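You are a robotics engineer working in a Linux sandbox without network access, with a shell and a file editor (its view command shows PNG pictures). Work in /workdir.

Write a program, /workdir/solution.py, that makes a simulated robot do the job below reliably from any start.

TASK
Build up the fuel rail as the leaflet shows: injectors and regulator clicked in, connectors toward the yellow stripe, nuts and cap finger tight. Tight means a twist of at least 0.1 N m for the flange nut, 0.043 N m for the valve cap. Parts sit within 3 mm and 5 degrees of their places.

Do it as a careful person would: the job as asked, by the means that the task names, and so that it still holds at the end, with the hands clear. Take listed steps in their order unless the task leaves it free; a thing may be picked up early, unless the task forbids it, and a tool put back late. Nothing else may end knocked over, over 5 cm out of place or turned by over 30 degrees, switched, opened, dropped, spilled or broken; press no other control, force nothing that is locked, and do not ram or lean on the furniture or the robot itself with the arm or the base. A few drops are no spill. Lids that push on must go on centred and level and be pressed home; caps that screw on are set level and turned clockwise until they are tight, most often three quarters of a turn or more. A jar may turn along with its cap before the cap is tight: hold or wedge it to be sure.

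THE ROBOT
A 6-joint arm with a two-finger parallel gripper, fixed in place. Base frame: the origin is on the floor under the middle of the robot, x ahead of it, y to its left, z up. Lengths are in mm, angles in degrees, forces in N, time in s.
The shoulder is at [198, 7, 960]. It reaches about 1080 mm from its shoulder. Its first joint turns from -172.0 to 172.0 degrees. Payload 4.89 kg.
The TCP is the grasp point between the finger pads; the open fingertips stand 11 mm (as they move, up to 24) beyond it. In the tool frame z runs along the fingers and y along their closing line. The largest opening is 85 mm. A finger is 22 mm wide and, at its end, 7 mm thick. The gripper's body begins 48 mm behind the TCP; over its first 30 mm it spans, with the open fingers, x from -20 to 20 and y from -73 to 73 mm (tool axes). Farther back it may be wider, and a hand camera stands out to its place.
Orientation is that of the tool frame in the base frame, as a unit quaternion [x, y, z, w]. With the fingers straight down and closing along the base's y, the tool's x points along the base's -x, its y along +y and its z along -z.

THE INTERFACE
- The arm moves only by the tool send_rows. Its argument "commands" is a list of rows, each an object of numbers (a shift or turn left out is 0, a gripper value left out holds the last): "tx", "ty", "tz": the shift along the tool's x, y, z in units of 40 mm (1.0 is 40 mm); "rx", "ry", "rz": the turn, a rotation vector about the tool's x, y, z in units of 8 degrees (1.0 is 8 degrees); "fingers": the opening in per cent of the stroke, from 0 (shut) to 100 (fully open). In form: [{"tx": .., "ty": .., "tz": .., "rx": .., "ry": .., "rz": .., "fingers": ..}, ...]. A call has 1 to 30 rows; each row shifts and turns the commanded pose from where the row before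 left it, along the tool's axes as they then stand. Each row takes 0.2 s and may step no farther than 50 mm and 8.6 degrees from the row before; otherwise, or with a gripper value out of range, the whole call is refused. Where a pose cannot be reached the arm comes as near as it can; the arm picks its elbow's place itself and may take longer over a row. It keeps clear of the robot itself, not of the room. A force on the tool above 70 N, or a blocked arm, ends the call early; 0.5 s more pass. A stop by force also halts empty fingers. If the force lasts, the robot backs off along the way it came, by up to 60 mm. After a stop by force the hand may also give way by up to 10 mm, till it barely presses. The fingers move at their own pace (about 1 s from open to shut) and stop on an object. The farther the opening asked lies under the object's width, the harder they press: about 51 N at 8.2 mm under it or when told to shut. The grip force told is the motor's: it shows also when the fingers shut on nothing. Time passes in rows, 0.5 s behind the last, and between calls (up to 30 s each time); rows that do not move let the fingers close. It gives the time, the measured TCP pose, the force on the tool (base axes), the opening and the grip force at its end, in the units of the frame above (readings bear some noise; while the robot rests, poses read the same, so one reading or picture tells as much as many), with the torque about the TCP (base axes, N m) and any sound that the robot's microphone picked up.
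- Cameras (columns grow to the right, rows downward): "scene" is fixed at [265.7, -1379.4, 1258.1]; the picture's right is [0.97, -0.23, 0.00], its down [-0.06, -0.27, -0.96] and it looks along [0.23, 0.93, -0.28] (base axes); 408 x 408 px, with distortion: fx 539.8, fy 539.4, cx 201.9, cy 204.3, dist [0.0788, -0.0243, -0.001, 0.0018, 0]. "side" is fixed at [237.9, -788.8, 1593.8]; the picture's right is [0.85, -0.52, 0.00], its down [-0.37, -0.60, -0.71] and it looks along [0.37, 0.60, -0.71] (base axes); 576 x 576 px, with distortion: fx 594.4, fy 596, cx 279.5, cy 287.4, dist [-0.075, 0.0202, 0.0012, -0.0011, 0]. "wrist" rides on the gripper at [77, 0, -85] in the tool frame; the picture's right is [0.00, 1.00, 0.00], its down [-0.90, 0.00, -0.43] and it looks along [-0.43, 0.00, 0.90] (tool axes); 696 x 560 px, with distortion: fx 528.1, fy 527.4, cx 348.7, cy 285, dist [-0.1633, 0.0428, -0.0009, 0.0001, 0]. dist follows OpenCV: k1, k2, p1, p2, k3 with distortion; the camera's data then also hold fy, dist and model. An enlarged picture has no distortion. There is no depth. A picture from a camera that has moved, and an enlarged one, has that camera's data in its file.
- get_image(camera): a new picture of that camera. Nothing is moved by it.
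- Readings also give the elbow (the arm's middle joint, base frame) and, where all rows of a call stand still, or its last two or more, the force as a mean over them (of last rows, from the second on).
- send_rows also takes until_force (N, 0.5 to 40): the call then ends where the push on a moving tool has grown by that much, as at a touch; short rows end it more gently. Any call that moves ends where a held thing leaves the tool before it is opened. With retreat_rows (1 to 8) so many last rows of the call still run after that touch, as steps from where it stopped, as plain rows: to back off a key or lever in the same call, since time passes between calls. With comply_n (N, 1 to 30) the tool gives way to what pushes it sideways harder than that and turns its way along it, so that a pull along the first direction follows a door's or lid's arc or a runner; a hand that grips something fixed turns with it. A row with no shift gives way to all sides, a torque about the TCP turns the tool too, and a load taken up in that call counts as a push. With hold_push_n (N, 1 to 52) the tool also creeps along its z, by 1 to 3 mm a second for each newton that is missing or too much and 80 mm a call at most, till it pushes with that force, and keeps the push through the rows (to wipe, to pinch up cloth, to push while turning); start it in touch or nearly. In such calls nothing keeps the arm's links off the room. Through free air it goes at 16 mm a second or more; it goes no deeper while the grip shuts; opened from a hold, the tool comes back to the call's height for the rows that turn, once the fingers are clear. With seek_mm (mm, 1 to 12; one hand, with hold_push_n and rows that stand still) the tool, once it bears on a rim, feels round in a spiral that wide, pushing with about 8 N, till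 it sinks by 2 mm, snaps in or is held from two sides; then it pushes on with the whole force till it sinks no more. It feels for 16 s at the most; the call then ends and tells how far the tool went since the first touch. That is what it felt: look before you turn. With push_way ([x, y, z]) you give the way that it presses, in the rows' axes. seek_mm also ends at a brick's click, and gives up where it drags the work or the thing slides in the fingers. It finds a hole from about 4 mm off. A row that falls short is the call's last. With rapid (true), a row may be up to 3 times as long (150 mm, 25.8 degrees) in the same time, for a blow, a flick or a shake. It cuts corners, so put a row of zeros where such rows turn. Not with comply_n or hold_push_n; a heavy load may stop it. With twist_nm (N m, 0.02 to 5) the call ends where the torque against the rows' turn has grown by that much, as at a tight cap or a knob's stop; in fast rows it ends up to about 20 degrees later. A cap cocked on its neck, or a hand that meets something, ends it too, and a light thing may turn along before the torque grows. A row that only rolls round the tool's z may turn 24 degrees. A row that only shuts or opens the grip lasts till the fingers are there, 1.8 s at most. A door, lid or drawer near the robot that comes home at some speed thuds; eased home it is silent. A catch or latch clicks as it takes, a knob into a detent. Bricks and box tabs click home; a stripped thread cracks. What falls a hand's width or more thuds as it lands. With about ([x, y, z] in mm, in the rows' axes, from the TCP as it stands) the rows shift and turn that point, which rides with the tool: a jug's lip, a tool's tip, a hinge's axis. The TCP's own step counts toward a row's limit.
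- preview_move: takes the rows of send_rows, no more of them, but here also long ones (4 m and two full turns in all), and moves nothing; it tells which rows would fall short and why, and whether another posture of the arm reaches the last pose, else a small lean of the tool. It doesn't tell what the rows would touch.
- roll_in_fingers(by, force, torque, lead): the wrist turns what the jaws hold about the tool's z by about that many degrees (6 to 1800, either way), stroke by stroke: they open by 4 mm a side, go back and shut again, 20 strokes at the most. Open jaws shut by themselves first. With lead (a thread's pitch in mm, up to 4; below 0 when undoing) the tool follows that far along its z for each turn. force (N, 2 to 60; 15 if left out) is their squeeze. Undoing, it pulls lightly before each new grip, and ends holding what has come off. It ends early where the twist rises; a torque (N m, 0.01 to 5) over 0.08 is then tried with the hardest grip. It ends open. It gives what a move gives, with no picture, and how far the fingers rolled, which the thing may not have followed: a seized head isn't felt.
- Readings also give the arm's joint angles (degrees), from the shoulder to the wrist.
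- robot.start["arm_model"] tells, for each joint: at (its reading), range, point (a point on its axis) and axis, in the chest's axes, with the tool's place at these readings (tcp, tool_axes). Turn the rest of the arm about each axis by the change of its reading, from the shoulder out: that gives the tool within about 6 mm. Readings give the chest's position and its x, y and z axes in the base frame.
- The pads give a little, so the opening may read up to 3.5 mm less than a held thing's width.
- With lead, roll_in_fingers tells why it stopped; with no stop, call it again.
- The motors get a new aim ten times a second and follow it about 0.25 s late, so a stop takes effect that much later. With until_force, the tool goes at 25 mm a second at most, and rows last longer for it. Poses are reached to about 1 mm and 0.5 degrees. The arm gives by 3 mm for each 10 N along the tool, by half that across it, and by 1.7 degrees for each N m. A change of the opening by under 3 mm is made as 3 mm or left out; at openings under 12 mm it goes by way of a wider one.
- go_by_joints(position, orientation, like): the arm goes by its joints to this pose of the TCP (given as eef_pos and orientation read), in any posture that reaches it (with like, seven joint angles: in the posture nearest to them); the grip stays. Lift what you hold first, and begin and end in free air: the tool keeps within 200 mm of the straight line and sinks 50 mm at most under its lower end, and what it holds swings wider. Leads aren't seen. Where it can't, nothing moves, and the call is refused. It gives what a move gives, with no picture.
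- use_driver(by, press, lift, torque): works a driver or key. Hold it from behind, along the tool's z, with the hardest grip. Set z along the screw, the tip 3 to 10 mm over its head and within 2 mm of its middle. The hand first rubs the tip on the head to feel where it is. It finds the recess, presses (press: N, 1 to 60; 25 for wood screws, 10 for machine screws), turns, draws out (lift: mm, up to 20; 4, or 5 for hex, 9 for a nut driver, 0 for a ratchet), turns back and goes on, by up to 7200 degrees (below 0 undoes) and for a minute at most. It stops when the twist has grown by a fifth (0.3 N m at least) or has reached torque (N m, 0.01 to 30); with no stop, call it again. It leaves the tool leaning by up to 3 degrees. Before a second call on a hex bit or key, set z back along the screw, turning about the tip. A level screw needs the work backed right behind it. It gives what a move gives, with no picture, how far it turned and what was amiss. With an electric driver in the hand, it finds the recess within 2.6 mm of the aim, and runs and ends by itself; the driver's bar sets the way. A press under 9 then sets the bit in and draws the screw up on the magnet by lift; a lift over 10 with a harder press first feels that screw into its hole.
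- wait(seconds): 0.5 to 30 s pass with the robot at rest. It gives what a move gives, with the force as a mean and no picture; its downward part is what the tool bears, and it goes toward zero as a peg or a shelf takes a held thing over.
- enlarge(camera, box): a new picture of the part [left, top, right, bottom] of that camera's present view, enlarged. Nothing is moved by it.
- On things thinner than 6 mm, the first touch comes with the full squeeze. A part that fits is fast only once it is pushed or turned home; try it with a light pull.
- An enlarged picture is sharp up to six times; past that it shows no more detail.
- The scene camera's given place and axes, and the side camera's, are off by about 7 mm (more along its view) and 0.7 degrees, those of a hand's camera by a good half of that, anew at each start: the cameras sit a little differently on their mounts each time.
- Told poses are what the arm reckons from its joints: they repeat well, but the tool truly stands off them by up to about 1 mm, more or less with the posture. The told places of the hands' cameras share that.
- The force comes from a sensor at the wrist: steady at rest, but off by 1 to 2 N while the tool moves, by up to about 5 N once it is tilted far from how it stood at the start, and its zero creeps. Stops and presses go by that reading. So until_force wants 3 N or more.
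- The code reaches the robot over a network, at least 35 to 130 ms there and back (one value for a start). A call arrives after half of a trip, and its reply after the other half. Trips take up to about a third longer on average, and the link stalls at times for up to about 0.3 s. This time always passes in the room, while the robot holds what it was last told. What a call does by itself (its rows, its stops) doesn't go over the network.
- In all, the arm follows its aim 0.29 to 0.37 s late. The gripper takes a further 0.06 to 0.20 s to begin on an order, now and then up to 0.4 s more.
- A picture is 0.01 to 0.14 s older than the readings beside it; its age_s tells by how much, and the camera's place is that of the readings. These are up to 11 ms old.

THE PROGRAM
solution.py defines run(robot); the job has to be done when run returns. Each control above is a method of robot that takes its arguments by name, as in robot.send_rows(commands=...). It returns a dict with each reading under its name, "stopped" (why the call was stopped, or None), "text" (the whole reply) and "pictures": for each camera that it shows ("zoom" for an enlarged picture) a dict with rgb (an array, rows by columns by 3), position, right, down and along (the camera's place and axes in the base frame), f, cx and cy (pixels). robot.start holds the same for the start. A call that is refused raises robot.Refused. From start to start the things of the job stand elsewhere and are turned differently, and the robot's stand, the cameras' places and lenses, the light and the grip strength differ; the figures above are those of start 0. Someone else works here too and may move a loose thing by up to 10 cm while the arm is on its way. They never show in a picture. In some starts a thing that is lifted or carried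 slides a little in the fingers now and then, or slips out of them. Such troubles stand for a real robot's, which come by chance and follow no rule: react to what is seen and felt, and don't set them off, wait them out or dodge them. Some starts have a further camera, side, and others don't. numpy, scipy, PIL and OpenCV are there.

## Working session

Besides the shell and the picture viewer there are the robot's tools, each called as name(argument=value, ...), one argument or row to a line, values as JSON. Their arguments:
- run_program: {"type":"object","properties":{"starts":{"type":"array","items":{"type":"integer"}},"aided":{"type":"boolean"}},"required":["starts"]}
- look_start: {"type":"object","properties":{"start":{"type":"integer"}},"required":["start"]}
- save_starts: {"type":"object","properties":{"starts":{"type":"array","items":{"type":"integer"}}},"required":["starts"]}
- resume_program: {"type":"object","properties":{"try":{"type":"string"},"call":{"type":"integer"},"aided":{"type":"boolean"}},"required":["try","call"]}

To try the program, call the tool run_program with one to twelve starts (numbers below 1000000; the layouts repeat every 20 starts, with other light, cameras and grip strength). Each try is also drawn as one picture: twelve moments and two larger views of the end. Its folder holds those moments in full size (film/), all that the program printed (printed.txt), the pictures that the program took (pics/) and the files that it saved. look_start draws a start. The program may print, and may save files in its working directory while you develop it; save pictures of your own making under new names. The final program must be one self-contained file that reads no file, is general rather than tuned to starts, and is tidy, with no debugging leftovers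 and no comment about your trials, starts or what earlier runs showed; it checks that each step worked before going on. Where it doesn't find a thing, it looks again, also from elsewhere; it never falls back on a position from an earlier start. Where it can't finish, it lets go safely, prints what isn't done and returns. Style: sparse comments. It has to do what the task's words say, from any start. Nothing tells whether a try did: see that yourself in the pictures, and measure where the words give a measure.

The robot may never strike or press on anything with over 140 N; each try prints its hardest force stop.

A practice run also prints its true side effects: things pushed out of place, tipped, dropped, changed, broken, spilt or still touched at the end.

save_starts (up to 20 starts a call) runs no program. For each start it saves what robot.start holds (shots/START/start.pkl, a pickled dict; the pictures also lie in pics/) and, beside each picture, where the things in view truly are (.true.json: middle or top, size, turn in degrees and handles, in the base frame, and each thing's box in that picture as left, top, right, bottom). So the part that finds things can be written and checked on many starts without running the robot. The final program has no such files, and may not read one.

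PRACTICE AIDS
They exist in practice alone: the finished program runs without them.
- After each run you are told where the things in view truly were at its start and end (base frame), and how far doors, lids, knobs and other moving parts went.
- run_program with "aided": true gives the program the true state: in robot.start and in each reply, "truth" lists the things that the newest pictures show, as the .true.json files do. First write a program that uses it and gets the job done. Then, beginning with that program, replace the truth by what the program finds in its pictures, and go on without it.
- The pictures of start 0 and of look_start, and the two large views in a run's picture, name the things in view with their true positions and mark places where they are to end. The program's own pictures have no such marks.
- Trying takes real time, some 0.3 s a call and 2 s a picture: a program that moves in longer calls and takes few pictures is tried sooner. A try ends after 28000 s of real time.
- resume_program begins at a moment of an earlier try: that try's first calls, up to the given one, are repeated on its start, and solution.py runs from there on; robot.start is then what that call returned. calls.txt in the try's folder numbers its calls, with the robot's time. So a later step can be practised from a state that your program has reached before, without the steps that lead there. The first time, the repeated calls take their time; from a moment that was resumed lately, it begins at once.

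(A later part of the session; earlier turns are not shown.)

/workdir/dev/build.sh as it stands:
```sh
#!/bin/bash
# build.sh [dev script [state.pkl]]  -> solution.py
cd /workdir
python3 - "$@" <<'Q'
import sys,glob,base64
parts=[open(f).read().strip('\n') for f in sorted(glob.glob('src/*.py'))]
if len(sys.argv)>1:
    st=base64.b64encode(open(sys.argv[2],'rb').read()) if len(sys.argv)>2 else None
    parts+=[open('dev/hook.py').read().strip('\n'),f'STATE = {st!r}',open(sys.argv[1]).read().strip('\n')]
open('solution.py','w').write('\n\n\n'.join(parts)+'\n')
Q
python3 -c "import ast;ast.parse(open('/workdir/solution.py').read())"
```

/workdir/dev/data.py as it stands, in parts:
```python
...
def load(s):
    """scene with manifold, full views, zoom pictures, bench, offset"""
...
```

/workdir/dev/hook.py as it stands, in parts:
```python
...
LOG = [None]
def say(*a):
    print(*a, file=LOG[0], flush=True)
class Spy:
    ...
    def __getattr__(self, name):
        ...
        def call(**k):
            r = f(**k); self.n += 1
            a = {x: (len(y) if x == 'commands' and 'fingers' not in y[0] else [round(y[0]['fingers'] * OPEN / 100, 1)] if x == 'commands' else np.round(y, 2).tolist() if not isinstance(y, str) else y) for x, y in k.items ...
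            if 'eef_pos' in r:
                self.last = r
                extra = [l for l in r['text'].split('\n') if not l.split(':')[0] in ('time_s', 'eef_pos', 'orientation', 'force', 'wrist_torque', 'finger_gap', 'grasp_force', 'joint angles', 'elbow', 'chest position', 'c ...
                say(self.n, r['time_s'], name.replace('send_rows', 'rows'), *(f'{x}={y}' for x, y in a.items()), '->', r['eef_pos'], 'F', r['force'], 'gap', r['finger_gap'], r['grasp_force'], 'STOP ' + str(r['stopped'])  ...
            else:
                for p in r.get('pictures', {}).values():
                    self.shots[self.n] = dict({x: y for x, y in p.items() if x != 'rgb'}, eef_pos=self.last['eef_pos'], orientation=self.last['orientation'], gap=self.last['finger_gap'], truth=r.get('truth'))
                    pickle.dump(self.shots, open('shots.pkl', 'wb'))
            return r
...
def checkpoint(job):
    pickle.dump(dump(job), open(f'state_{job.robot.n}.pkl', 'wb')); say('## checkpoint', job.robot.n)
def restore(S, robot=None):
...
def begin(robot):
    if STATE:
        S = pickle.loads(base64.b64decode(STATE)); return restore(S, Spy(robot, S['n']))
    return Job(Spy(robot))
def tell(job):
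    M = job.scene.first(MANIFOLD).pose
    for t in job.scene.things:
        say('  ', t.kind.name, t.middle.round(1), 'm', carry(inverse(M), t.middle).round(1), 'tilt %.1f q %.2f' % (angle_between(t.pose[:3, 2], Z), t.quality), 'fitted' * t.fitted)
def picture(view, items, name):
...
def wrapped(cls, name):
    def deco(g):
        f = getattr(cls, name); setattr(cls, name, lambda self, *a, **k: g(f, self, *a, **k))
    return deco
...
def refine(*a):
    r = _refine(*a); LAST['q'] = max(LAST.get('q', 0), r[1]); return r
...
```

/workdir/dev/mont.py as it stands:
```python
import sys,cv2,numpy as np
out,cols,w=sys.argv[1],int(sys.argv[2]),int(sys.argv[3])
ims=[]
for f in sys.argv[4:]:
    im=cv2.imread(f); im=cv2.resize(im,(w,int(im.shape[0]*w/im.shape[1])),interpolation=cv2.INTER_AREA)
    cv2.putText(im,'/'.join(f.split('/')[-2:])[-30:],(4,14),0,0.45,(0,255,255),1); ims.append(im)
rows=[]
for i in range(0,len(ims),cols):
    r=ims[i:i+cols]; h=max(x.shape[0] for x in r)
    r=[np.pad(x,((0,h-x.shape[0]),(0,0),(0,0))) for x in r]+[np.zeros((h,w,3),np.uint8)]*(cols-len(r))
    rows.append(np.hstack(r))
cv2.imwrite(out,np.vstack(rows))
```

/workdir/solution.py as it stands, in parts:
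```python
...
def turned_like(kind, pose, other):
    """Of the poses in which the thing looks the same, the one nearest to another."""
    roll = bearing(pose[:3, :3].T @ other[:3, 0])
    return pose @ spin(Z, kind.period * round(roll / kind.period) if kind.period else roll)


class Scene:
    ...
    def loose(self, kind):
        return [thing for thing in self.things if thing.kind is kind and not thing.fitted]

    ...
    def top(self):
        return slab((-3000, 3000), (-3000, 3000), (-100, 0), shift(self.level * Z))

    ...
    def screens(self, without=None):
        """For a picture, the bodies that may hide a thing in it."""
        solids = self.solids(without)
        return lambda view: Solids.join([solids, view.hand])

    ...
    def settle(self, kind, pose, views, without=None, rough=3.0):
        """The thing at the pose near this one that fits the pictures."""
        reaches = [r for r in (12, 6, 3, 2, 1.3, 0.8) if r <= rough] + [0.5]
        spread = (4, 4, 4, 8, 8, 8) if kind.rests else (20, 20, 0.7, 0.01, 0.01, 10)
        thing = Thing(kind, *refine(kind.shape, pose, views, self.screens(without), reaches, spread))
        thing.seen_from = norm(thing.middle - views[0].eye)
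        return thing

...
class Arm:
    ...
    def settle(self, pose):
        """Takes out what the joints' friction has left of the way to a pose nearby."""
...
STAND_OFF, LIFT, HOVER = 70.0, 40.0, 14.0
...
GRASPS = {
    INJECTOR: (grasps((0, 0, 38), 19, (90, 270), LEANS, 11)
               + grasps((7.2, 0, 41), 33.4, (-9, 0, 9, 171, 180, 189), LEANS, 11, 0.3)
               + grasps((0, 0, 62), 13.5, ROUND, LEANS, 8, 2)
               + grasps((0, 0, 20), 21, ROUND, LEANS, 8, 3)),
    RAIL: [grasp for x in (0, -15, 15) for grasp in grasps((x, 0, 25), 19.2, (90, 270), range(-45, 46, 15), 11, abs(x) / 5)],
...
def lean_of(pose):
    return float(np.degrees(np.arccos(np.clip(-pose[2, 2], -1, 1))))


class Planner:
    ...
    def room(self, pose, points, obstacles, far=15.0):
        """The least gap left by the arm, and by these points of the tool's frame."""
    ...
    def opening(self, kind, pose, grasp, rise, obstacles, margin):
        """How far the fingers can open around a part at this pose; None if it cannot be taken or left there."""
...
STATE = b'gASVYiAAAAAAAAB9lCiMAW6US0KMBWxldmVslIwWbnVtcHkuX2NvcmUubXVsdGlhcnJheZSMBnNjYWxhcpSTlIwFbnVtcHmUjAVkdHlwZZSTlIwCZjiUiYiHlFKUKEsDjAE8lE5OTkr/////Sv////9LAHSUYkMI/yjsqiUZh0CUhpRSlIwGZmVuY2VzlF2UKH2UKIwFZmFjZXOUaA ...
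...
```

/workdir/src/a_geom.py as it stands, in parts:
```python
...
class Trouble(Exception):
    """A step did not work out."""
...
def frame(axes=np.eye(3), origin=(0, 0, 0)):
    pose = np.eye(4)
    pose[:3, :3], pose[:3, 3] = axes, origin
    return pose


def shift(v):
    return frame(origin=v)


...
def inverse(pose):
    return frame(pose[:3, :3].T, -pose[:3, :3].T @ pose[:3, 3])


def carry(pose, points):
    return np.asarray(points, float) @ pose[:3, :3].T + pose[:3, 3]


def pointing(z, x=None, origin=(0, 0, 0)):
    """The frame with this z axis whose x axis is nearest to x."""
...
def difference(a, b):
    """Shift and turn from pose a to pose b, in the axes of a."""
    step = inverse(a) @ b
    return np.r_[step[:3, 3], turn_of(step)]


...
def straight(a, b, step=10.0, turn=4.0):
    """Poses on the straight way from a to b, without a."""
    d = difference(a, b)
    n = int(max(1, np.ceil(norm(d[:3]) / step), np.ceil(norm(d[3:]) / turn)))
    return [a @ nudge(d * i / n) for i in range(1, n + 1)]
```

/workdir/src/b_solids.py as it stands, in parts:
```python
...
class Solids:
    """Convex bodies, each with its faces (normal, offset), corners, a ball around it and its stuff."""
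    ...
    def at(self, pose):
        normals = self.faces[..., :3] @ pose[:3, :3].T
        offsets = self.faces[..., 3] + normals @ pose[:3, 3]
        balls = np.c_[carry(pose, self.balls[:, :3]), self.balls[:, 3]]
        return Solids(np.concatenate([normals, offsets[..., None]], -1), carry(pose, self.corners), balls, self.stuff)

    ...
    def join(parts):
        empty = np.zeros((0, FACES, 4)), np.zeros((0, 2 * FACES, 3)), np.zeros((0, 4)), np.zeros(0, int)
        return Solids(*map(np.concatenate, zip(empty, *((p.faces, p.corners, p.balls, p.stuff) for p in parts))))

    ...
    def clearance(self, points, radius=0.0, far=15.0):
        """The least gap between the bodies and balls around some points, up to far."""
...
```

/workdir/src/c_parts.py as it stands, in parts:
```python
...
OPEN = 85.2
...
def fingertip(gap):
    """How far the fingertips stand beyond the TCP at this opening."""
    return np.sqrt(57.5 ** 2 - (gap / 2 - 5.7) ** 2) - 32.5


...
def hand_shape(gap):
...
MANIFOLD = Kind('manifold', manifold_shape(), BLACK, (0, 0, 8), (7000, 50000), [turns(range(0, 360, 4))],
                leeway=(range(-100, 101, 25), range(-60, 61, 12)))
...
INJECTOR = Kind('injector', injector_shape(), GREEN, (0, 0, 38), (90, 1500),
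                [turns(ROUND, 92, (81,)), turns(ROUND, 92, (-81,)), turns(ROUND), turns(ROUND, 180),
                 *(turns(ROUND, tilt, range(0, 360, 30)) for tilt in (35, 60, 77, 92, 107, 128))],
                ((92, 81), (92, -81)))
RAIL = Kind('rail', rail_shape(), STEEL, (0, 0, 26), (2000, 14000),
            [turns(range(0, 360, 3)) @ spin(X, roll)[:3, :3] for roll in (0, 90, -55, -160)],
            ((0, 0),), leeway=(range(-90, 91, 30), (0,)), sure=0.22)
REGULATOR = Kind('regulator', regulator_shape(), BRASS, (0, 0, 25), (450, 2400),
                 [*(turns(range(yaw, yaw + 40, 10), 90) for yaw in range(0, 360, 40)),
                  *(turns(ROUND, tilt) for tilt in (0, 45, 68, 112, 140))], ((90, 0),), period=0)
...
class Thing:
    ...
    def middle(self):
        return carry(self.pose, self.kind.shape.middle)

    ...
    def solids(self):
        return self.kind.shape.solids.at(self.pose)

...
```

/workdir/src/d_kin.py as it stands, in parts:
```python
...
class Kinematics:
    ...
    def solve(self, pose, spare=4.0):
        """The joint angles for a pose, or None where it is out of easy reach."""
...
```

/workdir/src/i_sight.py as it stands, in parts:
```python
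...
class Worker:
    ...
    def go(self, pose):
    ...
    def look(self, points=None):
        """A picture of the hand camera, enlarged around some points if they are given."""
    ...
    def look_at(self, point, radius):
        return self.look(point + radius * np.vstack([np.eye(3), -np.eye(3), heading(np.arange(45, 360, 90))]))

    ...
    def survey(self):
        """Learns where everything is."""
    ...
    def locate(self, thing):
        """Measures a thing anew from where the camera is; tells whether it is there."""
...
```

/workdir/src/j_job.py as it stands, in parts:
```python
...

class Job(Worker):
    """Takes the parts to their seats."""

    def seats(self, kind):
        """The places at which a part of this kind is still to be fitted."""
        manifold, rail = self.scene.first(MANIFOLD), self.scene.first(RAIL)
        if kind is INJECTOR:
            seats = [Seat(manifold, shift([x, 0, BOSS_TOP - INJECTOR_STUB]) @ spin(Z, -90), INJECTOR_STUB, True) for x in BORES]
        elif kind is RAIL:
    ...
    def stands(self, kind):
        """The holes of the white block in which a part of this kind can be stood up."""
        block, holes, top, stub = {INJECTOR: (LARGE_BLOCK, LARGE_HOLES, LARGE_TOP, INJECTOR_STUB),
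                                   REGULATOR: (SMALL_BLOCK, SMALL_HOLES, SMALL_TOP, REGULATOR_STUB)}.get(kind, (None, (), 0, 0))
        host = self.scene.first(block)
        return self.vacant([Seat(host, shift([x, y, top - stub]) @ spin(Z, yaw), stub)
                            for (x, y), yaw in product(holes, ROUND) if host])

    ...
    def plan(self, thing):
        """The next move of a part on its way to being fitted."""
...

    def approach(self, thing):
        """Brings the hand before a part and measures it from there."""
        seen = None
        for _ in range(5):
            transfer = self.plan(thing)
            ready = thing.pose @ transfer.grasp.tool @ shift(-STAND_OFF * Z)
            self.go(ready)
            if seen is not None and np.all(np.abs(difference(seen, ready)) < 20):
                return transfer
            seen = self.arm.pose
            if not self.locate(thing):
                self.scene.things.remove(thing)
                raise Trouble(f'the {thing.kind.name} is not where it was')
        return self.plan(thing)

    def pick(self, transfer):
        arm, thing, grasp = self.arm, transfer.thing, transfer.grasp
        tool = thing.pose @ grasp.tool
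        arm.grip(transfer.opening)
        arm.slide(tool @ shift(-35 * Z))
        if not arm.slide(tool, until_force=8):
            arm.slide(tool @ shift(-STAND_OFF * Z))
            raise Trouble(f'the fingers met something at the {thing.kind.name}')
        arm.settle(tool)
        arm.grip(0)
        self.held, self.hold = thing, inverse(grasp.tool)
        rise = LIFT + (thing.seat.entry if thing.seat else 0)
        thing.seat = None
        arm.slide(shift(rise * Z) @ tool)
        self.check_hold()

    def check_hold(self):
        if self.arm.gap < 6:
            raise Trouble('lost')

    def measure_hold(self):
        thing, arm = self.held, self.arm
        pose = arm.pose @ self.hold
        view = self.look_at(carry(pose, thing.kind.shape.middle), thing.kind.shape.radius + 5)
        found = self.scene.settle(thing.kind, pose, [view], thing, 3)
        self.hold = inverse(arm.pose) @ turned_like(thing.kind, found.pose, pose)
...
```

resume_program(
  try="011_start0",
  call=66,
)

```text
start 0: the program ran to its end; ended at 163 s after 49 calls; force stops 0; side effects: none; picture: runs/012_start0/film.png
truly, at the start (base frame, mm): fuel rail middle [582.0, 102.0, 763.0], turned -11.0 degrees; green injector middle [664.0, 11.0, 753.0], turned 86.0 degrees; green injector middle [506.0, -239.0, 749.0], turned -16.0 degrees; green injector middle [812.0, 228.0, 749.0], turned 16.0 degrees; green injector middle [499.0, -116.0, 749.0], turned -40.0 degrees; flange nut middle [729.0, -248.0, 745.0], turned 107.0 degrees; flange nut middle [752.0, -479.0, 745.0], turned 52.0 degrees; pressure regulator middle [610.0, -404.0, 759.0], turned 149.0 degrees; valve cap middle [792.0, -400.0, 748.0], turned -31.0 degrees
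truly, at the end (base frame, mm): fuel rail middle [582.0, 102.0, 763.0], turned -11.0 degrees; green injector middle [664.0, 11.0, 753.0], turned 86.0 degrees; green injector middle [603.0, -65.0, 812.0], turned -88.0 degrees; green injector middle [812.0, 228.0, 749.0], turned 16.0 degrees; green injector middle [499.0, -116.0, 749.0], turned -40.0 degrees; flange nut middle [729.0, -248.0, 745.0], turned 107.0 degrees; flange nut middle [752.0, -479.0, 745.0], turned 52.0 degrees; pressure regulator middle [610.0, -404.0, 759.0], turned 149.0 degrees; valve cap middle [792.0, -400.0, 748.0], turned -31.0 degrees; leaflet middle [941.0, -82.0, 873.0], turned -83.0 degrees
```

```bash
cd /workdir/runs && d=$(ls -d 0* | tail -1); echo $d; cut -c1-300 $d/log.txt
```

```text
012_start0
67 107.2 rows commands=8 hold_push_n=10 -> [603.3, -66.1, 833.8] F [-2.5, 0.7, 10.8] gap 33.1 50.3  | mean force: [-1.61, 0.56, 7.19]
    [ 0.   0.2 -9. ] [0.04, 0.04, 0.0]
68 109.4 rows commands=8 hold_push_n=20 -> [603.5, -66.1, 833.7] F [-5.2, 1.9, 20.6] gap 33.1 50.5  | mean force: [-4.55, 1.42, 18.7]
    [ 0.2  0.2 -9.1] [0.02, 0.01, 0.0]
69 111.7 rows commands=8 hold_push_n=30 -> [603.4, -66.2, 833.6] F [-7.7, 2.4, 30.2] gap 33.1 50.6  | mean force: [-7.27, 2.31, 28.88]
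    [ 0.1  0.1 -9.2] [0.11, 0.05, 0.0]
70 113.9 rows commands=8 hold_push_n=40 -> [603.0, -65.9, 830.4] F [-9.6, 3.2, 37.6] gap 33.1 50.8  | mean force: [-9.38, 3.19, 36.51] heard: snap
    [ -0.3   0.4 -12.4] [0.04, 0.02, -0.01]
71 116.1 rows commands=8 hold_push_n=50 -> [603.0, -66.5, 827.2] F [-12.6, 4.1, 49.0] gap 33.1 50.7  | mean force: [-11.74, 3.93, 46.2]
    [ -0.3  -0.2 -15.6] [0.11, -0.08, -0.03]
time_s: 116.1
eef_pos: [603.0, -66.5, 827.2]
orientation: [0.718, -0.696, 0.002, -0.005]
force: [-12.6, 4.1, 49.0]
mean force: [-11.74, 3.93, 46.2]
wrist_torque: [0.11, -0.08, -0.03]
finger_gap: 33.1
grasp_force: 50.7
joint angles: [-21.3, 22.2, 0.0, 114.6, 137.3, 89.6, -113.1]
elbow: [212.0, -52.0, 1353.0]
joints allow a turn about the tool's z of: [280.0, -60.0]
chest position: [-1.0, 0.2, 959.9]
chest axes: [[1.0, 0.0, 0.0013], [0.0, 1.0, -0.0002], [-0.0013, 0.0002, 1.0]] dict_keys(['stopped', 'text', 'time_s', 'eef_pos', 'orientation', 'force', 'mean force', 'wrist_torque', 'finger_gap', 'grasp_force', 'joint angles', 'elbow', "joints allow a turn about the tool's z of", 'chest position', 
72 117.2 wait seconds=0.5 -> [603.0, -66.4, 827.2] F [-12.5, 4.3, 49.1] gap 33.1 50.7  | mean force: [-12.56, 4.41, 49.04]
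73 119.7 rows commands=[47.0] -> [603.0, -66.4, 827.2] F [0.0, 0.1, 0.2] gap 46.8 0.1  | mean force: [0.13, 0.16, 0.4]
    [ -0.3  -0.1 -15.6]
74 121.5 rows commands=6 -> [603.4, -66.2, 906.6] F [0.0, 0.3, -0.3] gap 46.8 0.1  | 
cmd [0.3 0.  0. ] err [-0.2  0.  -0.1] joints [ 0.04  0.2  -0.09  0.11 -0.    0.04] [ 0.12  0.36 -0.48 -0.12 -0.    0.12]
cmd [0.6 0.  0. ] err [ 0.1 -0.2  0. ] joints [ 0.07  0.88 -1.17 -0.29 -0.    0.07] [ 0.23  0.72 -0.97 -0.24 -0.    0.23]
cmd [0.9 0.  0. ] err [-0.2 -0.2  0. ] joints [ 0.07  0.88 -1.17 -0.29 -0.    0.07] [ 0.35  1.09 -1.45 -0.36 -0.    0.35]
cmd [1.2 0.  0. ] err [-0.4 -0.2  0. ] joints [ 0.11  1.   -1.33 -0.34 -0.    0.11] [ 0.47  1.45 -1.94 -0.49 -0.    0.47]
cmd [1.5 0.  0. ] err [ 0.5 -0.5  0. ] joints [ 0.28  2.49 -3.33 -0.84 -0.    0.28] [ 0.58  1.81 -2.42 -0.61 -0.    0.58]
cmd [1.8 0.  0. ] err [ 0.2 -0.6  0. ] joints [ 0.18  2.51 -3.35 -0.85 -0.    0.18] [ 0.7   2.17 -2.91 -0.73 -0.    0.7 ]
cmd [1.5 0.  0. ] err [ 0.5 -0.6  0. ] joints [ 0.18  2.51 -3.35 -0.85 -0.    0.18] [ 0.58  1.81 -2.42 -0.61 -0.    0.58]
cmd [1.2 0.  0. ] err [-0.2 -0.3 -0.2] joints [ 0.09  1.41 -1.54 -0.12 -0.    0.09] [ 0.47  1.45 -1.94 -0.49 -0.    0.47]
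cmd [0.9 0.  0. ] err [-0.  -0.3 -0.2] joints [ 0.05  1.29 -1.38 -0.08 -0.    0.05] [ 0.35  1.09 -1.45 -0.36 -0.    0.35]
cmd [0.6 0.  0. ] err [ 0.3 -0.3 -0.2] joints [ 0.05  1.29 -1.38 -0.08 -0.    0.05] [ 0.23  0.72 -0.97 -0.24 -0.    0.23]
cmd [0.3 0.  0. ] err [ 0.6 -0.3 -0.2] joints [ 0.05  1.29 -1.38 -0.08 -0.    0.05] [ 0.12  0.36 -0.48 -0.12 -0.    0.12]
cmd [-0.  0.  0.] err [-0.1  0.  -0.1] joints [-0.04 -0.04  0.23  0.19  0.   -0.04] [0. 0. 0. 0. 0. 0.]
cmd [-0.3  0.   0. ] err [ 0.2  0.1 -0.1] joints [ 0.06 -0.05  0.25  0.2  -0.    0.06] [-0.12 -0.36  0.48  0.12  0.   -0.12]
cmd [-0.6  0.   0. ] err [ 0.5  0.1 -0.1] joints [ 0.06 -0.05  0.25  0.2  -0.    0.06] [-0.23 -0.73  0.97  0.24  0.   -0.23]
cmd [0.4 0.  0. ] err [ 0.3 -0.1  0.1] joints [ 0.17  0.78 -1.22 -0.44 -0.    0.17] [ 0.16  0.48 -0.65 -0.16 -0.    0.16]
cmd [1.4 0.  0. ] err [ 0.6 -0.3 -0.2] joints [ 0.48  2.62 -3.16 -0.53 -0.    0.48] [ 0.54  1.69 -2.26 -0.57 -0.    0.54]
cmd [0.4 0.  0. ] err [ 0.6 -0.2 -0.1] joints [ 0.19  1.32 -1.59 -0.27 -0.    0.19] [ 0.16  0.48 -0.65 -0.16 -0.    0.16]
cmd [-0.6  0.   0. ] err [-0.  -0.9 -0.3] joints [-1.14 -0.35  0.99  0.64  0.01 -1.14] [-0.23 -0.73  0.97  0.24  0.   -0.23]
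cmd [2.4 0.  0. ] err [ 0.3 -0.4 -0.2] joints [ 0.65  3.48 -4.31 -0.83 -0.    0.65] [ 0.93  2.9  -3.88 -0.98 -0.01  0.93]
cmd [-0.6  0.   0. ] err [ 0.2 -0.7 -0.2] joints [-0.86 -0.22  0.64  0.42  0.01 -0.86] [-0.23 -0.73  0.97  0.24  0.   -0.23]
cmd [-0.6  0.3  0. ] err [ 0.2 -1.  -0.2] joints [-0.86 -0.22  0.64  0.42  0.01 -0.86] [ 0.07 -0.77  1.03  0.26 -0.    0.07]
cmd [-0.6  0.6  0. ] err [ 0.3 -0.4 -0.3] joints [ 0.08 -0.15  0.73  0.58 -0.    0.08] [ 0.37 -0.81  1.09  0.28 -0.    0.37]
cmd [-0.6  0.9  0. ] err [ 0.3 -0.7 -0.3] joints [ 0.08 -0.15  0.73  0.58 -0.    0.08] [ 0.67 -0.86  1.15  0.29 -0.    0.67]
cmd [-0.6  1.2  0. ] err [ 0.3 -1.  -0.3] joints [ 0.08 -0.15  0.73  0.58 -0.    0.08] [ 0.97 -0.9   1.21  0.31 -0.01  0.97]
cmd [-0.6  1.5  0. ] err [ 0.5 -0.2 -0.3] joints [ 1.27 -0.07  0.63  0.56 -0.01  1.27] [ 1.27 -0.95  1.27  0.33 -0.01  1.27]
cmd [-0.6  1.8  0. ] err [ 0.5 -0.5 -0.3] joints [ 1.27 -0.07  0.63  0.56 -0.01  1.27] [ 1.58 -0.99  1.33  0.34 -0.01  1.58]
cmd [-0.6  1.5  0. ] err [ 0.5 -0.2 -0.3] joints [ 1.27 -0.07  0.63  0.56 -0.01  1.27] [ 1.27 -0.95  1.27  0.33 -0.01  1.27]
cmd [-0.6  1.2  0. ] err [ 0.5  0.1 -0.3] joints [ 1.27 -0.07  0.63  0.56 -0.01  1.27] [ 0.97 -0.9   1.21  0.31 -0.01  0.97]
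cmd [-0.6  0.9  0. ] err [ 0.2 -0.5 -0.2] joints [ 0.25 -0.38  0.86  0.48 -0.    0.25] [ 0.67 -0.86  1.15  0.29 -0.    0.67]
cmd [-0.6  0.6  0. ] err [ 0.2 -0.2 -0.2] joints [ 0.25 -0.38  0.86  0.48 -0.    0.25] [ 0.37 -0.81  1.09  0.28 -0.    0.37]
cmd [-0.6  0.3  0. ] err [ 0.2  0.1 -0.2] joints [ 0.25 -0.38  0.86  0.48 -0.    0.25] [ 0.07 -0.77  1.03  0.26 -0.    0.07]
cmd [-0.6 -0.   0. ] err [ 0.2 -0.6 -0.1] joints [-0.76 -0.31  0.59  0.28  0.   -0.76] [-0.23 -0.73  0.97  0.24  0.   -0.23]
cmd [-0.6 -0.3  0. ] err [ 0.2 -0.3 -0.1] joints [-0.76 -0.31  0.59  0.28  0.   -0.76] [-0.54 -0.68  0.91  0.22  0.   -0.54]
cmd [-0.6 -0.6  0. ] err [ 0.2  0.  -0.1] joints [-0.76 -0.31  0.59  0.28  0.   -0.76] [-0.84 -0.63  0.85  0.21  0.01 -0.84]
cmd [-0.6  0.4  0. ] err [ 0.2 -1.  -0.1] joints [-0.76 -0.31  0.59  0.28  0.   -0.76] [ 0.17 -0.78  1.05  0.26 -0.    0.17]
cmd [-0.6  1.4  0. ] err [ 0.3 -1.  -0.1] joints [ 0.28 -0.34  0.63  0.29 -0.    0.28] [ 1.17 -0.93  1.25  0.32 -0.01  1.17]
cmd [-0.6  0.4  0. ] err [ 0.3  0.  -0.1] joints [ 0.28 -0.34  0.63  0.29 -0.    0.28] [ 0.17 -0.78  1.05  0.26 -0.    0.17]
cmd [-0.6 -0.6  0. ] err [ 0.1  0.  -0.3] joints [-0.8  -0.27  0.89  0.62  0.01 -0.8 ] [-0.84 -0.63  0.85  0.21  0.01 -0.84]
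cmd [-0.6  2.4  0. ] err [-0.4 -0.9 -0.2] joints [ 1.12 -1.27  2.05  0.79 -0.01  1.12] [ 2.18 -1.08  1.44  0.38 -0.01  2.18]
cmd [-0.6 -0.6  0. ] err [ 0.2 -0.3 -0.2] joints [-1.06 -0.19  0.6   0.41  0.01 -1.06] [-0.84 -0.63  0.85  0.21  0.01 -0.84]
```

```bash
cd /workdir
cat > src/g_arm.py <<'P'
# ---------------------------------------------------------------- moves

ROW, ROW_UNITS = ('tx', 'ty', 'tz', 'rx', 'ry', 'rz'), np.array([40, 40, 40, 8, 8, 8])
GIVE = 0.3  # mm for each newton along the tool


class Arm:
    """Sends the moves and keeps the last readings."""

    def __init__(self, robot):
        self.robot, self.clicks = robot, 0
        self.read(robot.start)

    def read(self, reply, aim=None):
        self.pose = frame(Rotation.from_quat(reply['orientation']).as_matrix(), reply['eef_pos'])
        self.gap, self.force = reply['finger_gap'], np.array(reply['force'])
        self.stopped, self.text = reply.get('stopped'), reply.get('text', '')
        self.clicks += sum(line.count('snap') + line.count('click') for line in self.text.splitlines() if line.startswith('heard'))
        there = aim is not None and not self.stopped and np.all(np.abs(difference(aim, self.pose)) < [2, 2, 2, 1, 1, 1])
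        self.aim = aim if there else self.pose
        return there

    def follow(self, poses, rest=1, **options):
        """Goes through the poses, with a row for each; tells whether it got to their end."""
        poses = poses + poses[-1:] * rest
        for first in range(0, len(poses), 30):
            part = poses[first:first + 30]
            rows = [dict(zip(ROW, (difference(a, b) / ROW_UNITS).tolist())) for a, b in zip([self.aim] + part, part)]
            if not self.read(self.robot.send_rows(commands=rows, **options), part[-1]):
                return False
        return True

    def slide(self, pose, step=20.0, **options):
        return self.follow(straight(self.aim, pose, step), **options)

    def creep(self, pose):
        """Goes slowly, which leaves no error across the way but a steady one; the next move makes that good."""
        if self.slide(pose, 4):
            self.aim = frame(self.aim[:3, :3], self.pose[:3, 3])

    def grip(self, gap):
        if abs(gap - self.gap) > 1.5:
            self.read(self.robot.send_rows(commands=[{'fingers': float(np.clip(100 * gap / OPEN, 0, 100))}]), self.aim)

    def push(self, force, rows=8, **options):
        """Pushes straight down for a while."""
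        way = (-self.pose[2, :3]).tolist()
        self.read(self.robot.send_rows(commands=[{}] * rows, hold_push_n=force, push_way=way, **options))

    def ease(self):
        """Takes the push off without moving."""
        for _ in range(3):
            if self.force[2] > 3:
                self.aim = self.pose
                self.slide(shift(GIVE * self.force[2] * Z) @ self.pose)
P
python3 - <<'P'
s=open('/workdir/src/j_job.py').read()
s=s[:s.index("    def approach(self, thing):")]
s+='''    def approach(self, thing):
        """Brings the hand before a part and measures it from there."""
        seen = None
        for _ in range(5):
            transfer = self.plan(thing)
            ready = thing.pose @ transfer.grasp.tool @ shift(-STAND_OFF * Z)
            self.arm.grip(transfer.opening)
            if seen is not None and np.all(np.abs(difference(seen, ready)) < [8, 8, 8, 8, 8, 8]):
                break
            self.go(ready)
            if seen is not None and np.all(np.abs(difference(seen, ready)) < 20):
                break
            seen = self.arm.pose
            if not self.locate(thing):
                self.scene.things.remove(thing)
                raise Trouble(f'the {thing.kind.name} is not where it was')
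        return transfer

    def pick(self, transfer):
        arm, thing, grasp = self.arm, transfer.thing, transfer.grasp
        tool = thing.pose @ grasp.tool
        arm.slide(tool @ shift(-50 * Z))
        if not arm.slide(tool, until_force=8):
            arm.slide(tool @ shift(-STAND_OFF * Z))
            raise Trouble(f'the fingers met something at the {thing.kind.name}')
        arm.grip(0)
        self.held, self.hold = thing, inverse(grasp.tool)
        rise = LIFT + (thing.seat.entry if thing.seat else 0)
        thing.seat = None
        arm.slide(shift(rise * Z) @ tool)
        self.check_hold()

    def check_hold(self):
        if self.arm.gap < 6:
            raise Trouble('lost')

    def measure_hold(self):
        thing, arm = self.held, self.arm
        pose = arm.pose @ self.hold
        view = self.look_at(carry(pose, thing.kind.shape.middle), thing.kind.shape.radius + 5)
        found = self.scene.settle(thing.kind, pose, [view], thing, 3)
        self.hold = inverse(arm.pose) @ turned_like(thing.kind, found.pose, pose)

    def measure_host(self, host):
        view = self.look()
        self.held.pose = self.arm.pose @ self.hold
        found = Thing(host.kind, *refine(host.kind.shape, host.pose, [view], self.scene.screens(host), (3, 2, 1.3, 0.8, 0.5), (3, 3, 2, 0.01, 0.01, 1)))
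        host.pose = found.pose

    def offer(self, transfer):
        """Holds the part just above its seat; gives the tool's pose at which it is seated."""
        arm, seat = self.arm, transfer.seat
        self.go(shift((seat.entry + HOVER) * Z) @ seat.pose @ inverse(self.hold))
        self.check_hold()
        self.measure_hold()
        self.measure_host(seat.host)
        goal = seat.pose @ inverse(self.hold)
        arm.slide(shift((seat.entry + 10) * Z) @ goal)
        arm.creep(shift((seat.entry + 2.5) * Z) @ goal)
        return goal

    def insert(self, goal):
        arm = self.arm
        arm.slide(shift(-2 * Z) @ goal, until_force=8)
        for options in ({}, {'seek_mm': 4}):
            if arm.pose[2, 3] > goal[2, 3] + 2.5:
                arm.push(12, **options)
        if arm.pose[2, 3] > goal[2, 3] + 4:
            raise Trouble(f'the {self.held.kind.name} does not go in')

    def leave(self, transfer):
        arm, thing = self.arm, transfer.thing
        arm.ease()
        thing.pose, thing.seat = transfer.seat.pose, transfer.seat
        arm.grip(transfer.release)
        self.held = None
        arm.slide(arm.aim @ shift(-STAND_OFF * Z))

    def press(self, thing, x=0):
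        """Presses on a part's top with the fingertips."""
        arm, (gap, top) = self.arm, CROWNS[thing.kind]
        tool = pointing(-Z, arm.aim[:3, 0], carry(thing.pose, [x, 0, top + fingertip(gap)]))
        arm.grip(gap)
        self.go(shift(12 * Z) @ tool)
        arm.slide(shift(-4 * Z) @ tool, until_force=8)
        arm.push(52, 14)
        arm.ease()
        arm.slide(shift(40 * Z) @ tool)

    def move_on(self, thing):
        """Takes a part one step further on its way."""
        transfer = self.approach(thing)
        self.pick(transfer)
        goal = self.offer(transfer)
        clicks = self.arm.clicks
        self.insert(goal)
        if transfer.seat.final and self.arm.clicks == clicks:
            self.arm.push(30, 10)
        self.leave(transfer)
        if transfer.seat.final:
            if self.arm.clicks == clicks:
                self.press(thing)
            thing.fitted = True
'''
s=s.replace("class Job(Worker):","""# The opening of the fingers for pressing on a part, and the height at which they meet it.
CROWNS = {INJECTOR: (0, 68), RAIL: (0, 33.8), REGULATOR: (13, 40)}


class Job(Worker):""")
open('/workdir/src/j_job.py','w').write(s)
s=open('/workdir/dev/hook.py').read()
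s=s.replace("""'STOP ' + str(r['stopped']) if r['stopped'] else '', '|', ' '.join(extra))""","""'STOP' if r['stopped'] else '', '|', ' '.join(e for e in extra if not e.startswith('mean f')).replace('the force on the tool changed by as much as was asked; the commanded pose now lies on the row\\'s line, as far along as the tool got', 'touch'))""")
s=s.replace("for x, y in k.items()}\n            if 'eef","for x, y in k.items() if x != 'push_way'}\n            if 'eef")
s+='''@wrapped(Job, 'insert')
def _(f, self, goal, *a):
    say('  above', self.arm.pose[:3, 3] - goal[:3, 3], 'lean %.1f' % lean_of(goal))
    try: return f(self, goal, *a)
    finally: say('  left', self.arm.pose[:3, 3] - goal[:3, 3])
'''
open('/workdir/dev/hook.py','w').write(s)
P
cat > dev/x_one.py <<'P'
def run(robot):
    job = begin(robot)
    try:
        if not STATE: job.survey(); tell(job); checkpoint(job)
        while job.scene.loose(INJECTOR):
            thing = min(job.scene.loose(INJECTOR), key=lambda t: (not t.seat, t.middle[1]))
            job.move_on(thing); checkpoint(job)
        t = job.approach(job.scene.first(RAIL)); job.pick(t); goal = job.offer(t); checkpoint(job); job.insert(goal); checkpoint(job)
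    except Exception:
        say(traceback.format_exc())
P
dev/build.sh dev/x_one.py runs/011_start0/state_24.pkl
cat > dev/last.sh <<'P'
#!/bin/bash
# last.sh [grep pattern] : log of the newest run
cd /workdir/runs; d=$(ls -dt 0* | head -1); echo $d; grep -E "${1:-.}" $d/log.txt | cut -c1-${2:-260}
P
chmod +x dev/last.sh
```

```text
(no output)
```

resume_program(
  try="011_start0",
  call=24,
)

```text
start 0: the program ran to its end; ended at 170 s after 76 calls; force stops 0; side effects: none; picture: runs/013_start0/film.png
truly, at the start (base frame, mm): fuel rail middle [582.0, 102.0, 763.0], turned -11.0 degrees; green injector middle [664.0, 11.0, 753.0], turned 86.0 degrees; green injector middle [506.0, -239.0, 749.0], turned -16.0 degrees; green injector middle [812.0, 228.0, 749.0], turned 16.0 degrees; green injector middle [499.0, -116.0, 749.0], turned -40.0 degrees; flange nut middle [729.0, -248.0, 745.0], turned 107.0 degrees; flange nut middle [752.0, -479.0, 745.0], turned 52.0 degrees; pressure regulator middle [610.0, -404.0, 759.0], turned 149.0 degrees; valve cap middle [792.0, -400.0, 748.0], turned -31.0 degrees
truly, at the end (base frame, mm): fuel rail middle [582.0, 102.0, 763.0], turned -11.0 degrees; green injector middle [664.0, 11.0, 753.0], turned 86.0 degrees; green injector middle [603.0, -65.0, 812.0], turned -89.0 degrees; green injector middle [812.0, 228.0, 749.0], turned 16.0 degrees; green injector middle [603.0, -205.0, 812.0], turned -91.0 degrees; flange nut middle [729.0, -248.0, 745.0], turned 107.0 degrees; flange nut middle [752.0, -479.0, 745.0], turned 52.0 degrees; pressure regulator middle [610.0, -404.0, 759.0], turned 149.0 degrees; valve cap middle [792.0, -400.0, 748.0], turned -31.0 degrees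; leaflet middle [941.0, -82.0, 873.0], turned -83.0 degrees
```

```bash
cd /workdir; dev/last.sh '^ |^#|STOP|push|heard|Error|Trouble|^Trace' 200
```

```text
013_start0
  plan injector w 33.4 at [ 4.17 19.16 45.27] leans 32 60 open 47.4 47.4 injector block [-25.   30.    8.8] 0.4s
  locate 27 injector True q 0.81 moved [-0.36  1.96  0.65] [-0.29  0.06 -2.58] foot 739.1 tilt 92.0 2.3s
  plan injector w 33.4 at [ 4.17 19.16 45.27] leans 32 60 open 47.4 47.4 injector block [-25.   30.    8.8] 0.4s
  hold 34 q 0.77 shift [-0.42 -0.52  1.38] foot [-0.35 -0.46  1.28] turn [-0.11  0.21  0.06]
  host 35 injector block q 0.92 [ 0.14 -0.54  0.59 -0.    0.    0.32] z 739.73
  above [ 0.5   1.21 14.85] lean 60.2
38 67.2 rows commands=2 until_force=8 -> [570.7, 151.0, 793.9] F [2.3, 1.9, 1.3] gap 33.6 51.0 STOP | stopped in row 2: touch
  left [-0.4   0.71 -0.15]
## checkpoint 40
  plan injector w 33.4 at [ 7.2   0.   53.94] leans 0 0 open 47.4 47.4 manifold [-105.     0.    38.8] 0.3s
  locate 42 injector True q 0.70 moved [-0.6  -0.72 -0.35] [-0.   -0.    4.77] foot 748.2 tilt 0.0 0.2s
  plan injector w 33.4 at [ 7.2   0.   53.94] leans 0 0 open 47.4 47.4 manifold [-105.     0.    38.8] 0.3s
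  hold 48 q 0.72 shift [-0.19 -0.38 -0.08] foot [ 0.04 -0.47 -0.1 ] turn [0.16 0.14 1.22]
  host 49 manifold q 0.76 [-0.85  0.47  0.26  0.   -0.   -0.01] z 739.41
  above [ 0.19  0.5  15.84] lean 0.2
52 87.6 rows commands=2 until_force=8 -> [603.3, -65.5, 833.4] F [-0.2, 0.6, 1.2] gap 33.1 51.1 STOP | stopped in row 2: touch
  left [ 0.29 -0.1   1.34]
53 90.2 rows commands=10 hold_push_n=30 -> [603.1, -65.5, 833.0] F [-7.5, 2.7, 29.6] gap 33.1 50.8  | 
60 99.2 rows commands=2 until_force=8 -> [610.7, -65.2, 871.6] F [-0.1, 0.1, 1.0] gap 0.0 41.1 STOP | stopped in row 2: touch
61 102.6 rows commands=14 hold_push_n=52 -> [611.2, -65.3, 870.3] F [-11.0, 4.7, 52.8] gap 0.0 41.0  | heard: snap
## checkpoint 65
  plan injector w 33.4 at [ 3.74 21.86 44.54] leans 34 60 open 47.4 47.4 injector block [25.  30.   8.8] 0.7s
  locate 68 injector True q 0.81 moved [-1.09  2.33 -3.97] [ 0.34  0.18 15.62] foot 739.1 tilt 92.3 2.8s
  plan injector w 33.4 at [ 4.17 19.16 45.27] leans 32 60 open 47.4 47.4 injector block [25.  30.   8.8] 0.4s
  locate 70 injector True q 0.80 moved [ 0.38  0.45 -0.01] [-0.06 -0.    0.15] foot 739.1 tilt 92.2 2.8s
  plan injector w 33.4 at [ 3.74 21.86 44.54] leans 32 60 open 47.4 47.4 injector block [25.  30.   8.8] 0.5s
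  hold 76 q 0.65 shift [-0.37  0.15 -1.29] foot [-0.29  0.18 -1.14] turn [ 1.16  0.02 -0.67]
  host 77 injector block q 1.00 [ 1.12  0.36 -0.22  0.    0.   -0.32] z 739.51
  above [-0.88  0.23 14.96] lean 60.0
80 138.3 rows commands=2 until_force=8 -> [569.6, 202.0, 792.5] F [2.0, 1.7, 1.5] gap 34.1 50.7 STOP | stopped in row 2: touch
  left [-0.68  0.33 -0.04]
## checkpoint 82
  plan injector w 33.4 at [ 7.2  -0.   53.94] leans 0 0 open 47.4 47.4 manifold [35.   0.  38.8] 0.3s
  locate 84 injector True q 0.67 moved [-0.44 -0.78 -0.06] [-0.   -0.    1.12] foot 748.3 tilt 0.0 0.2s
  plan injector w 33.4 at [ 7.2  -0.   53.94] leans 0 0 open 47.4 47.4 manifold [35.   0.  38.8] 0.3s
  hold 90 q 0.54 shift [-0.17  0.41  0.57] foot [-0.18  0.42  0.57] turn [ 0.02 -0.2  -0.91]
  host 91 manifold q 0.78 [ 0.37 -0.96  0.19 -0.   -0.   -0.04] z 739.60
  above [ 0.78 -0.04 16.79] lean 0.2
94 161.4 rows commands=2 until_force=8 -> [602.3, -205.3, 834.0] F [0.1, 0.2, 0.2] gap 34.1 51.2 STOP | stopped in row 2: touch
  left [-0.12  0.16  1.09]
95 164.1 rows commands=10 hold_push_n=30 -> [602.2, -205.4, 831.9] F [-6.4, 4.1, 30.0] gap 34.1 50.8  | heard: snap
## checkpoint 100
Traceback (most recent call last):
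  File "solution.py", line 1652, in run
    job.move_on(thing); checkpoint(job)
    ~~~~~~~~~~~^^^^^^^
  File "solution.py", line 1526, in move_on
    transfer = self.approach(thing)
  File "solution.py", line 1439, in approach
    transfer = self.plan(thing)
  File "solution.py", line 1608, in <lambda>
    f = getattr(cls, name); setattr(cls, name, lambda self, *a, **k: g(f, self, *a, **k))
                                                                     ~^^^^^^^^^^^^^^^^^^
  File "solution.py", line 1634, in _
    t0 = time.process_time(); t = f(self, thing, *a)
                                  ~^^^^^^^^^^^^^^^^^
  File "solution.py", line 1433, in plan
    raise Trouble(f'there is no room to take the {thing.kind.name}')
<run_path>.Trouble: there is no room to take the injector
```

```bash
cd /workdir; cat > dev/st.py <<'P'
exec(open('/workdir/dev/lib.py').read())
STATE=None
exec(open('/workdir/dev/hook.py').read().split("def picture(")[0])
LOG[0]=sys.stdout
def state(p): return restore(pickle.load(open(p if p[0]=='/' else '/workdir/runs/'+p,'rb')))
P
cat > /tmp/t.py <<'P'
exec(open('/workdir/dev/st.py').read())
job=state('013_start0/state_100.pkl'); tell(job)
th=min(job.scene.loose(INJECTOR), key=lambda t: t.middle[1])
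print(inverse(job.scene.first(MANIFOLD).pose)@th.pose)
P
python3 /tmp/t.py; ls runs/011_start0/pics | head -20; python3 dev/mont.py /tmp/a.png 3 500 $(ls runs/011_start0/pics/* | sed -n '13,18p')
```

```text
   manifold [ 609.9 -170.5  811.6] m [ 0.  0. 72.] tilt 0.0 q 0.72 
   leaflet [918.  -83.1 870.6] m [-86.5 308.3 131. ] tilt 0.0 q 0.66 
   regulator block [ 660.2 -441.3  748. ] m [271.   49.5   8.4] tilt 0.0 q 0.99 
   regulator [ 609.7 -405.8  758.3] m [235.3  -0.9  18.7] tilt 86.2 q 0.63 
   injector [603.8 -65.1 812.2] m [-105.4   -5.8   72.6] tilt 0.0 q 0.76 fitted
   valve cap [ 791.9 -400.4  747.1] m [230.4 181.3   7.5] tilt 0.0 q 0.78 
   flange nut [ 752.2 -479.5  744.3] m [309.4 141.3   4.7] tilt 0.0 q 0.73 
   flange nut [ 728.3 -249.7  744.3] m [ 79.6 118.2   4.7] tilt 0.0 q 0.80 
   injector [663.6  13.  754.7] m [-183.3   54.1   15.1] tilt 92.1 q 0.82 
   injector [ 603.3 -205.5  812.4] m [35.  -6.7 72.8] tilt 0.0 q 0.82 fitted
   injector block [610.1 195.5 750.5] m [-366.     1.2   10.9] tilt 0.0 q 0.97 
   rail [581.6 100.3 762. ] m [-270.9  -27.6   22.4] tilt 0.0 q 0.58 
   injector [812.1 227.6 748.4] m [-397.5  203.3    8.8] tilt 91.9 q 0.81 
[[   0.55   -0.82   -0.15 -181.75]
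 [  -0.12    0.11   -0.99   88.49]
 [   0.83    0.56   -0.04   10.77]
 [   0.      0.      0.      1.  ]]
000_scene.json
000_scene.png
000_side.json
000_side.png
000_wrist.json
000_wrist.png
002_wrist.json
002_wrist.png
005_wrist.json
005_wrist.png
008_wrist.json
008_wrist.png
010_wrist.json
010_wrist.png
013_wrist.json
013_wrist.png
014_zoom.json
014_zoom.png
015_zoom.json
015_zoom.pngTraceback (most recent call last):
  File "/workdir/dev/mont.py", line 5, in <module>
    im=cv2.imread(f); im=cv2.resize(im,(w,int(im.shape[0]*w/im.shape[1])),interpolation=cv2.INTER_AREA)
                                              ^^^^^^^^
AttributeError: 'NoneType' object has no attribute 'shape'
```

View /tmp/a.png

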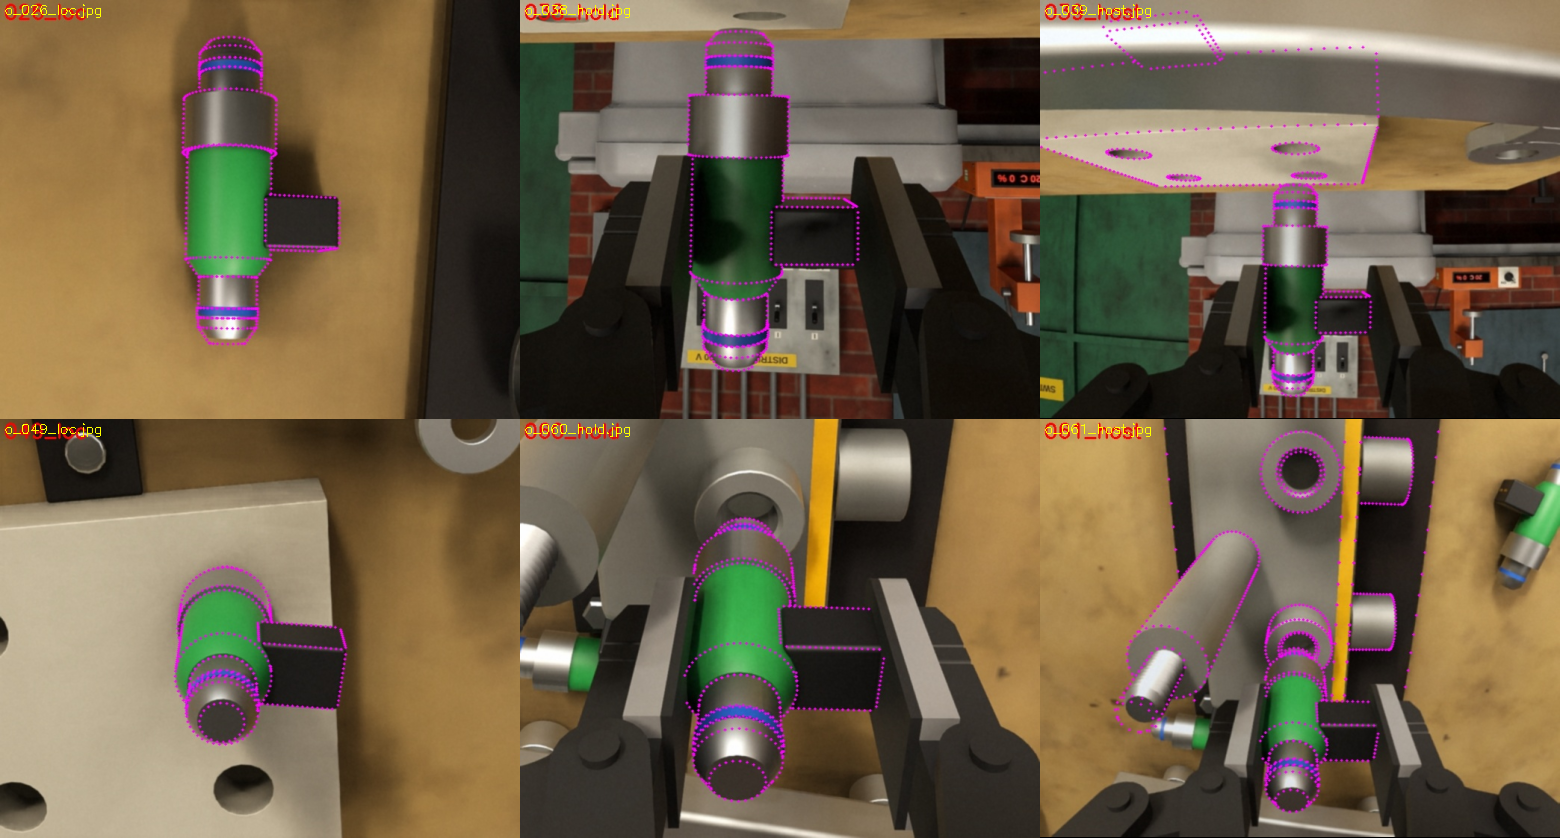

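```bash
cd /workdir; cat > dev/why.py <<'P'
from collections import Counter
def why(job,thing,seats,steepest,margin):
    P=job.planner; sc=job.scene; C=Counter(); obstacles=Solids.join([sc.solids(thing),*sc.fences]); goal=seats[0].pose; kind=thing.kind
    def clear(gap,poses,solids,least): return all(P.room(p,hand_shape(round(gap)).points,solids,least+1)>least for p in poses)
    for g in GRASPS[kind]:
        tool=thing.pose@g.tool
        if not(lean_of(tool)<70 and lean_of(goal@g.tool)<=steepest and abs(tool[2,1])<0.6): continue
        own=kind.shape.solids.at(thing.pose)
        if P.kinematics.solve(tool) is None: r='reach'
        elif not clear(g.width,[tool],sc.top(),1.2): r='bench'
        elif own.clearance(carry(tool,hand_shape(round(g.width+2)).points),0,1)<0: r='own'
        elif not clear(g.width,[tool],obstacles,margin): r='obst:'+min(sc.things,key=lambda t:99 if t is thing else t.solids.clearance(carry(tool,hand_shape(round(g.width)).points))).kind.name
        elif not P.opening(kind,thing.pose,g,LIFT,obstacles,margin): r='way'
        else: r='ok' if any(P.opening(kind,s.pose,g,s.entry+LIFT,obstacles,1.0) for s in seats) else 'seat'
        C[g.width,r]+=1
    return sorted(C.items())
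P
cat > /tmp/t.py <<'P'
exec(open('/workdir/dev/st.py').read()); exec(open('/workdir/dev/why.py').read())
job=state('013_start0/state_100.pkl')
th=min(job.scene.loose(INJECTOR), key=lambda t: t.middle[1])
print(why(job,th,job.stands(INJECTOR),62,1))
print(why(job,th,job.stands(INJECTOR),76,1))
P
python3 /tmp/t.py;  python3 dev/mont.py /tmp/a.png 3 500 $(ls runs/011_start0/pics/*.png | sed -n '13,18p')
```

```text
[((13.5, 'bench'), 182), ((13.5, 'obst:manifold'), 2), ((13.5, 'obst:rail'), 1), ((13.5, 'own'), 4), ((13.5, 'reach'), 81), ((19, 'bench'), 50), ((19, 'reach'), 10), ((21, 'bench'), 179), ((21, 'obst:rail'), 1), ((21, 'own'), 8), ((21, 'reach'), 81), ((21, 'way'), 1)]
[((13.5, 'bench'), 228), ((13.5, 'obst:manifold'), 3), ((13.5, 'obst:rail'), 1), ((13.5, 'own'), 11), ((13.5, 'reach'), 117), ((19, 'bench'), 70), ((19, 'reach'), 10), ((21, 'bench'), 224), ((21, 'obst:manifold'), 3), ((21, 'obst:rail'), 1), ((21, 'own'), 11), ((21, 'reach'), 117), ((21, 'seat'), 1), ((21, 'way'), 3)]
```

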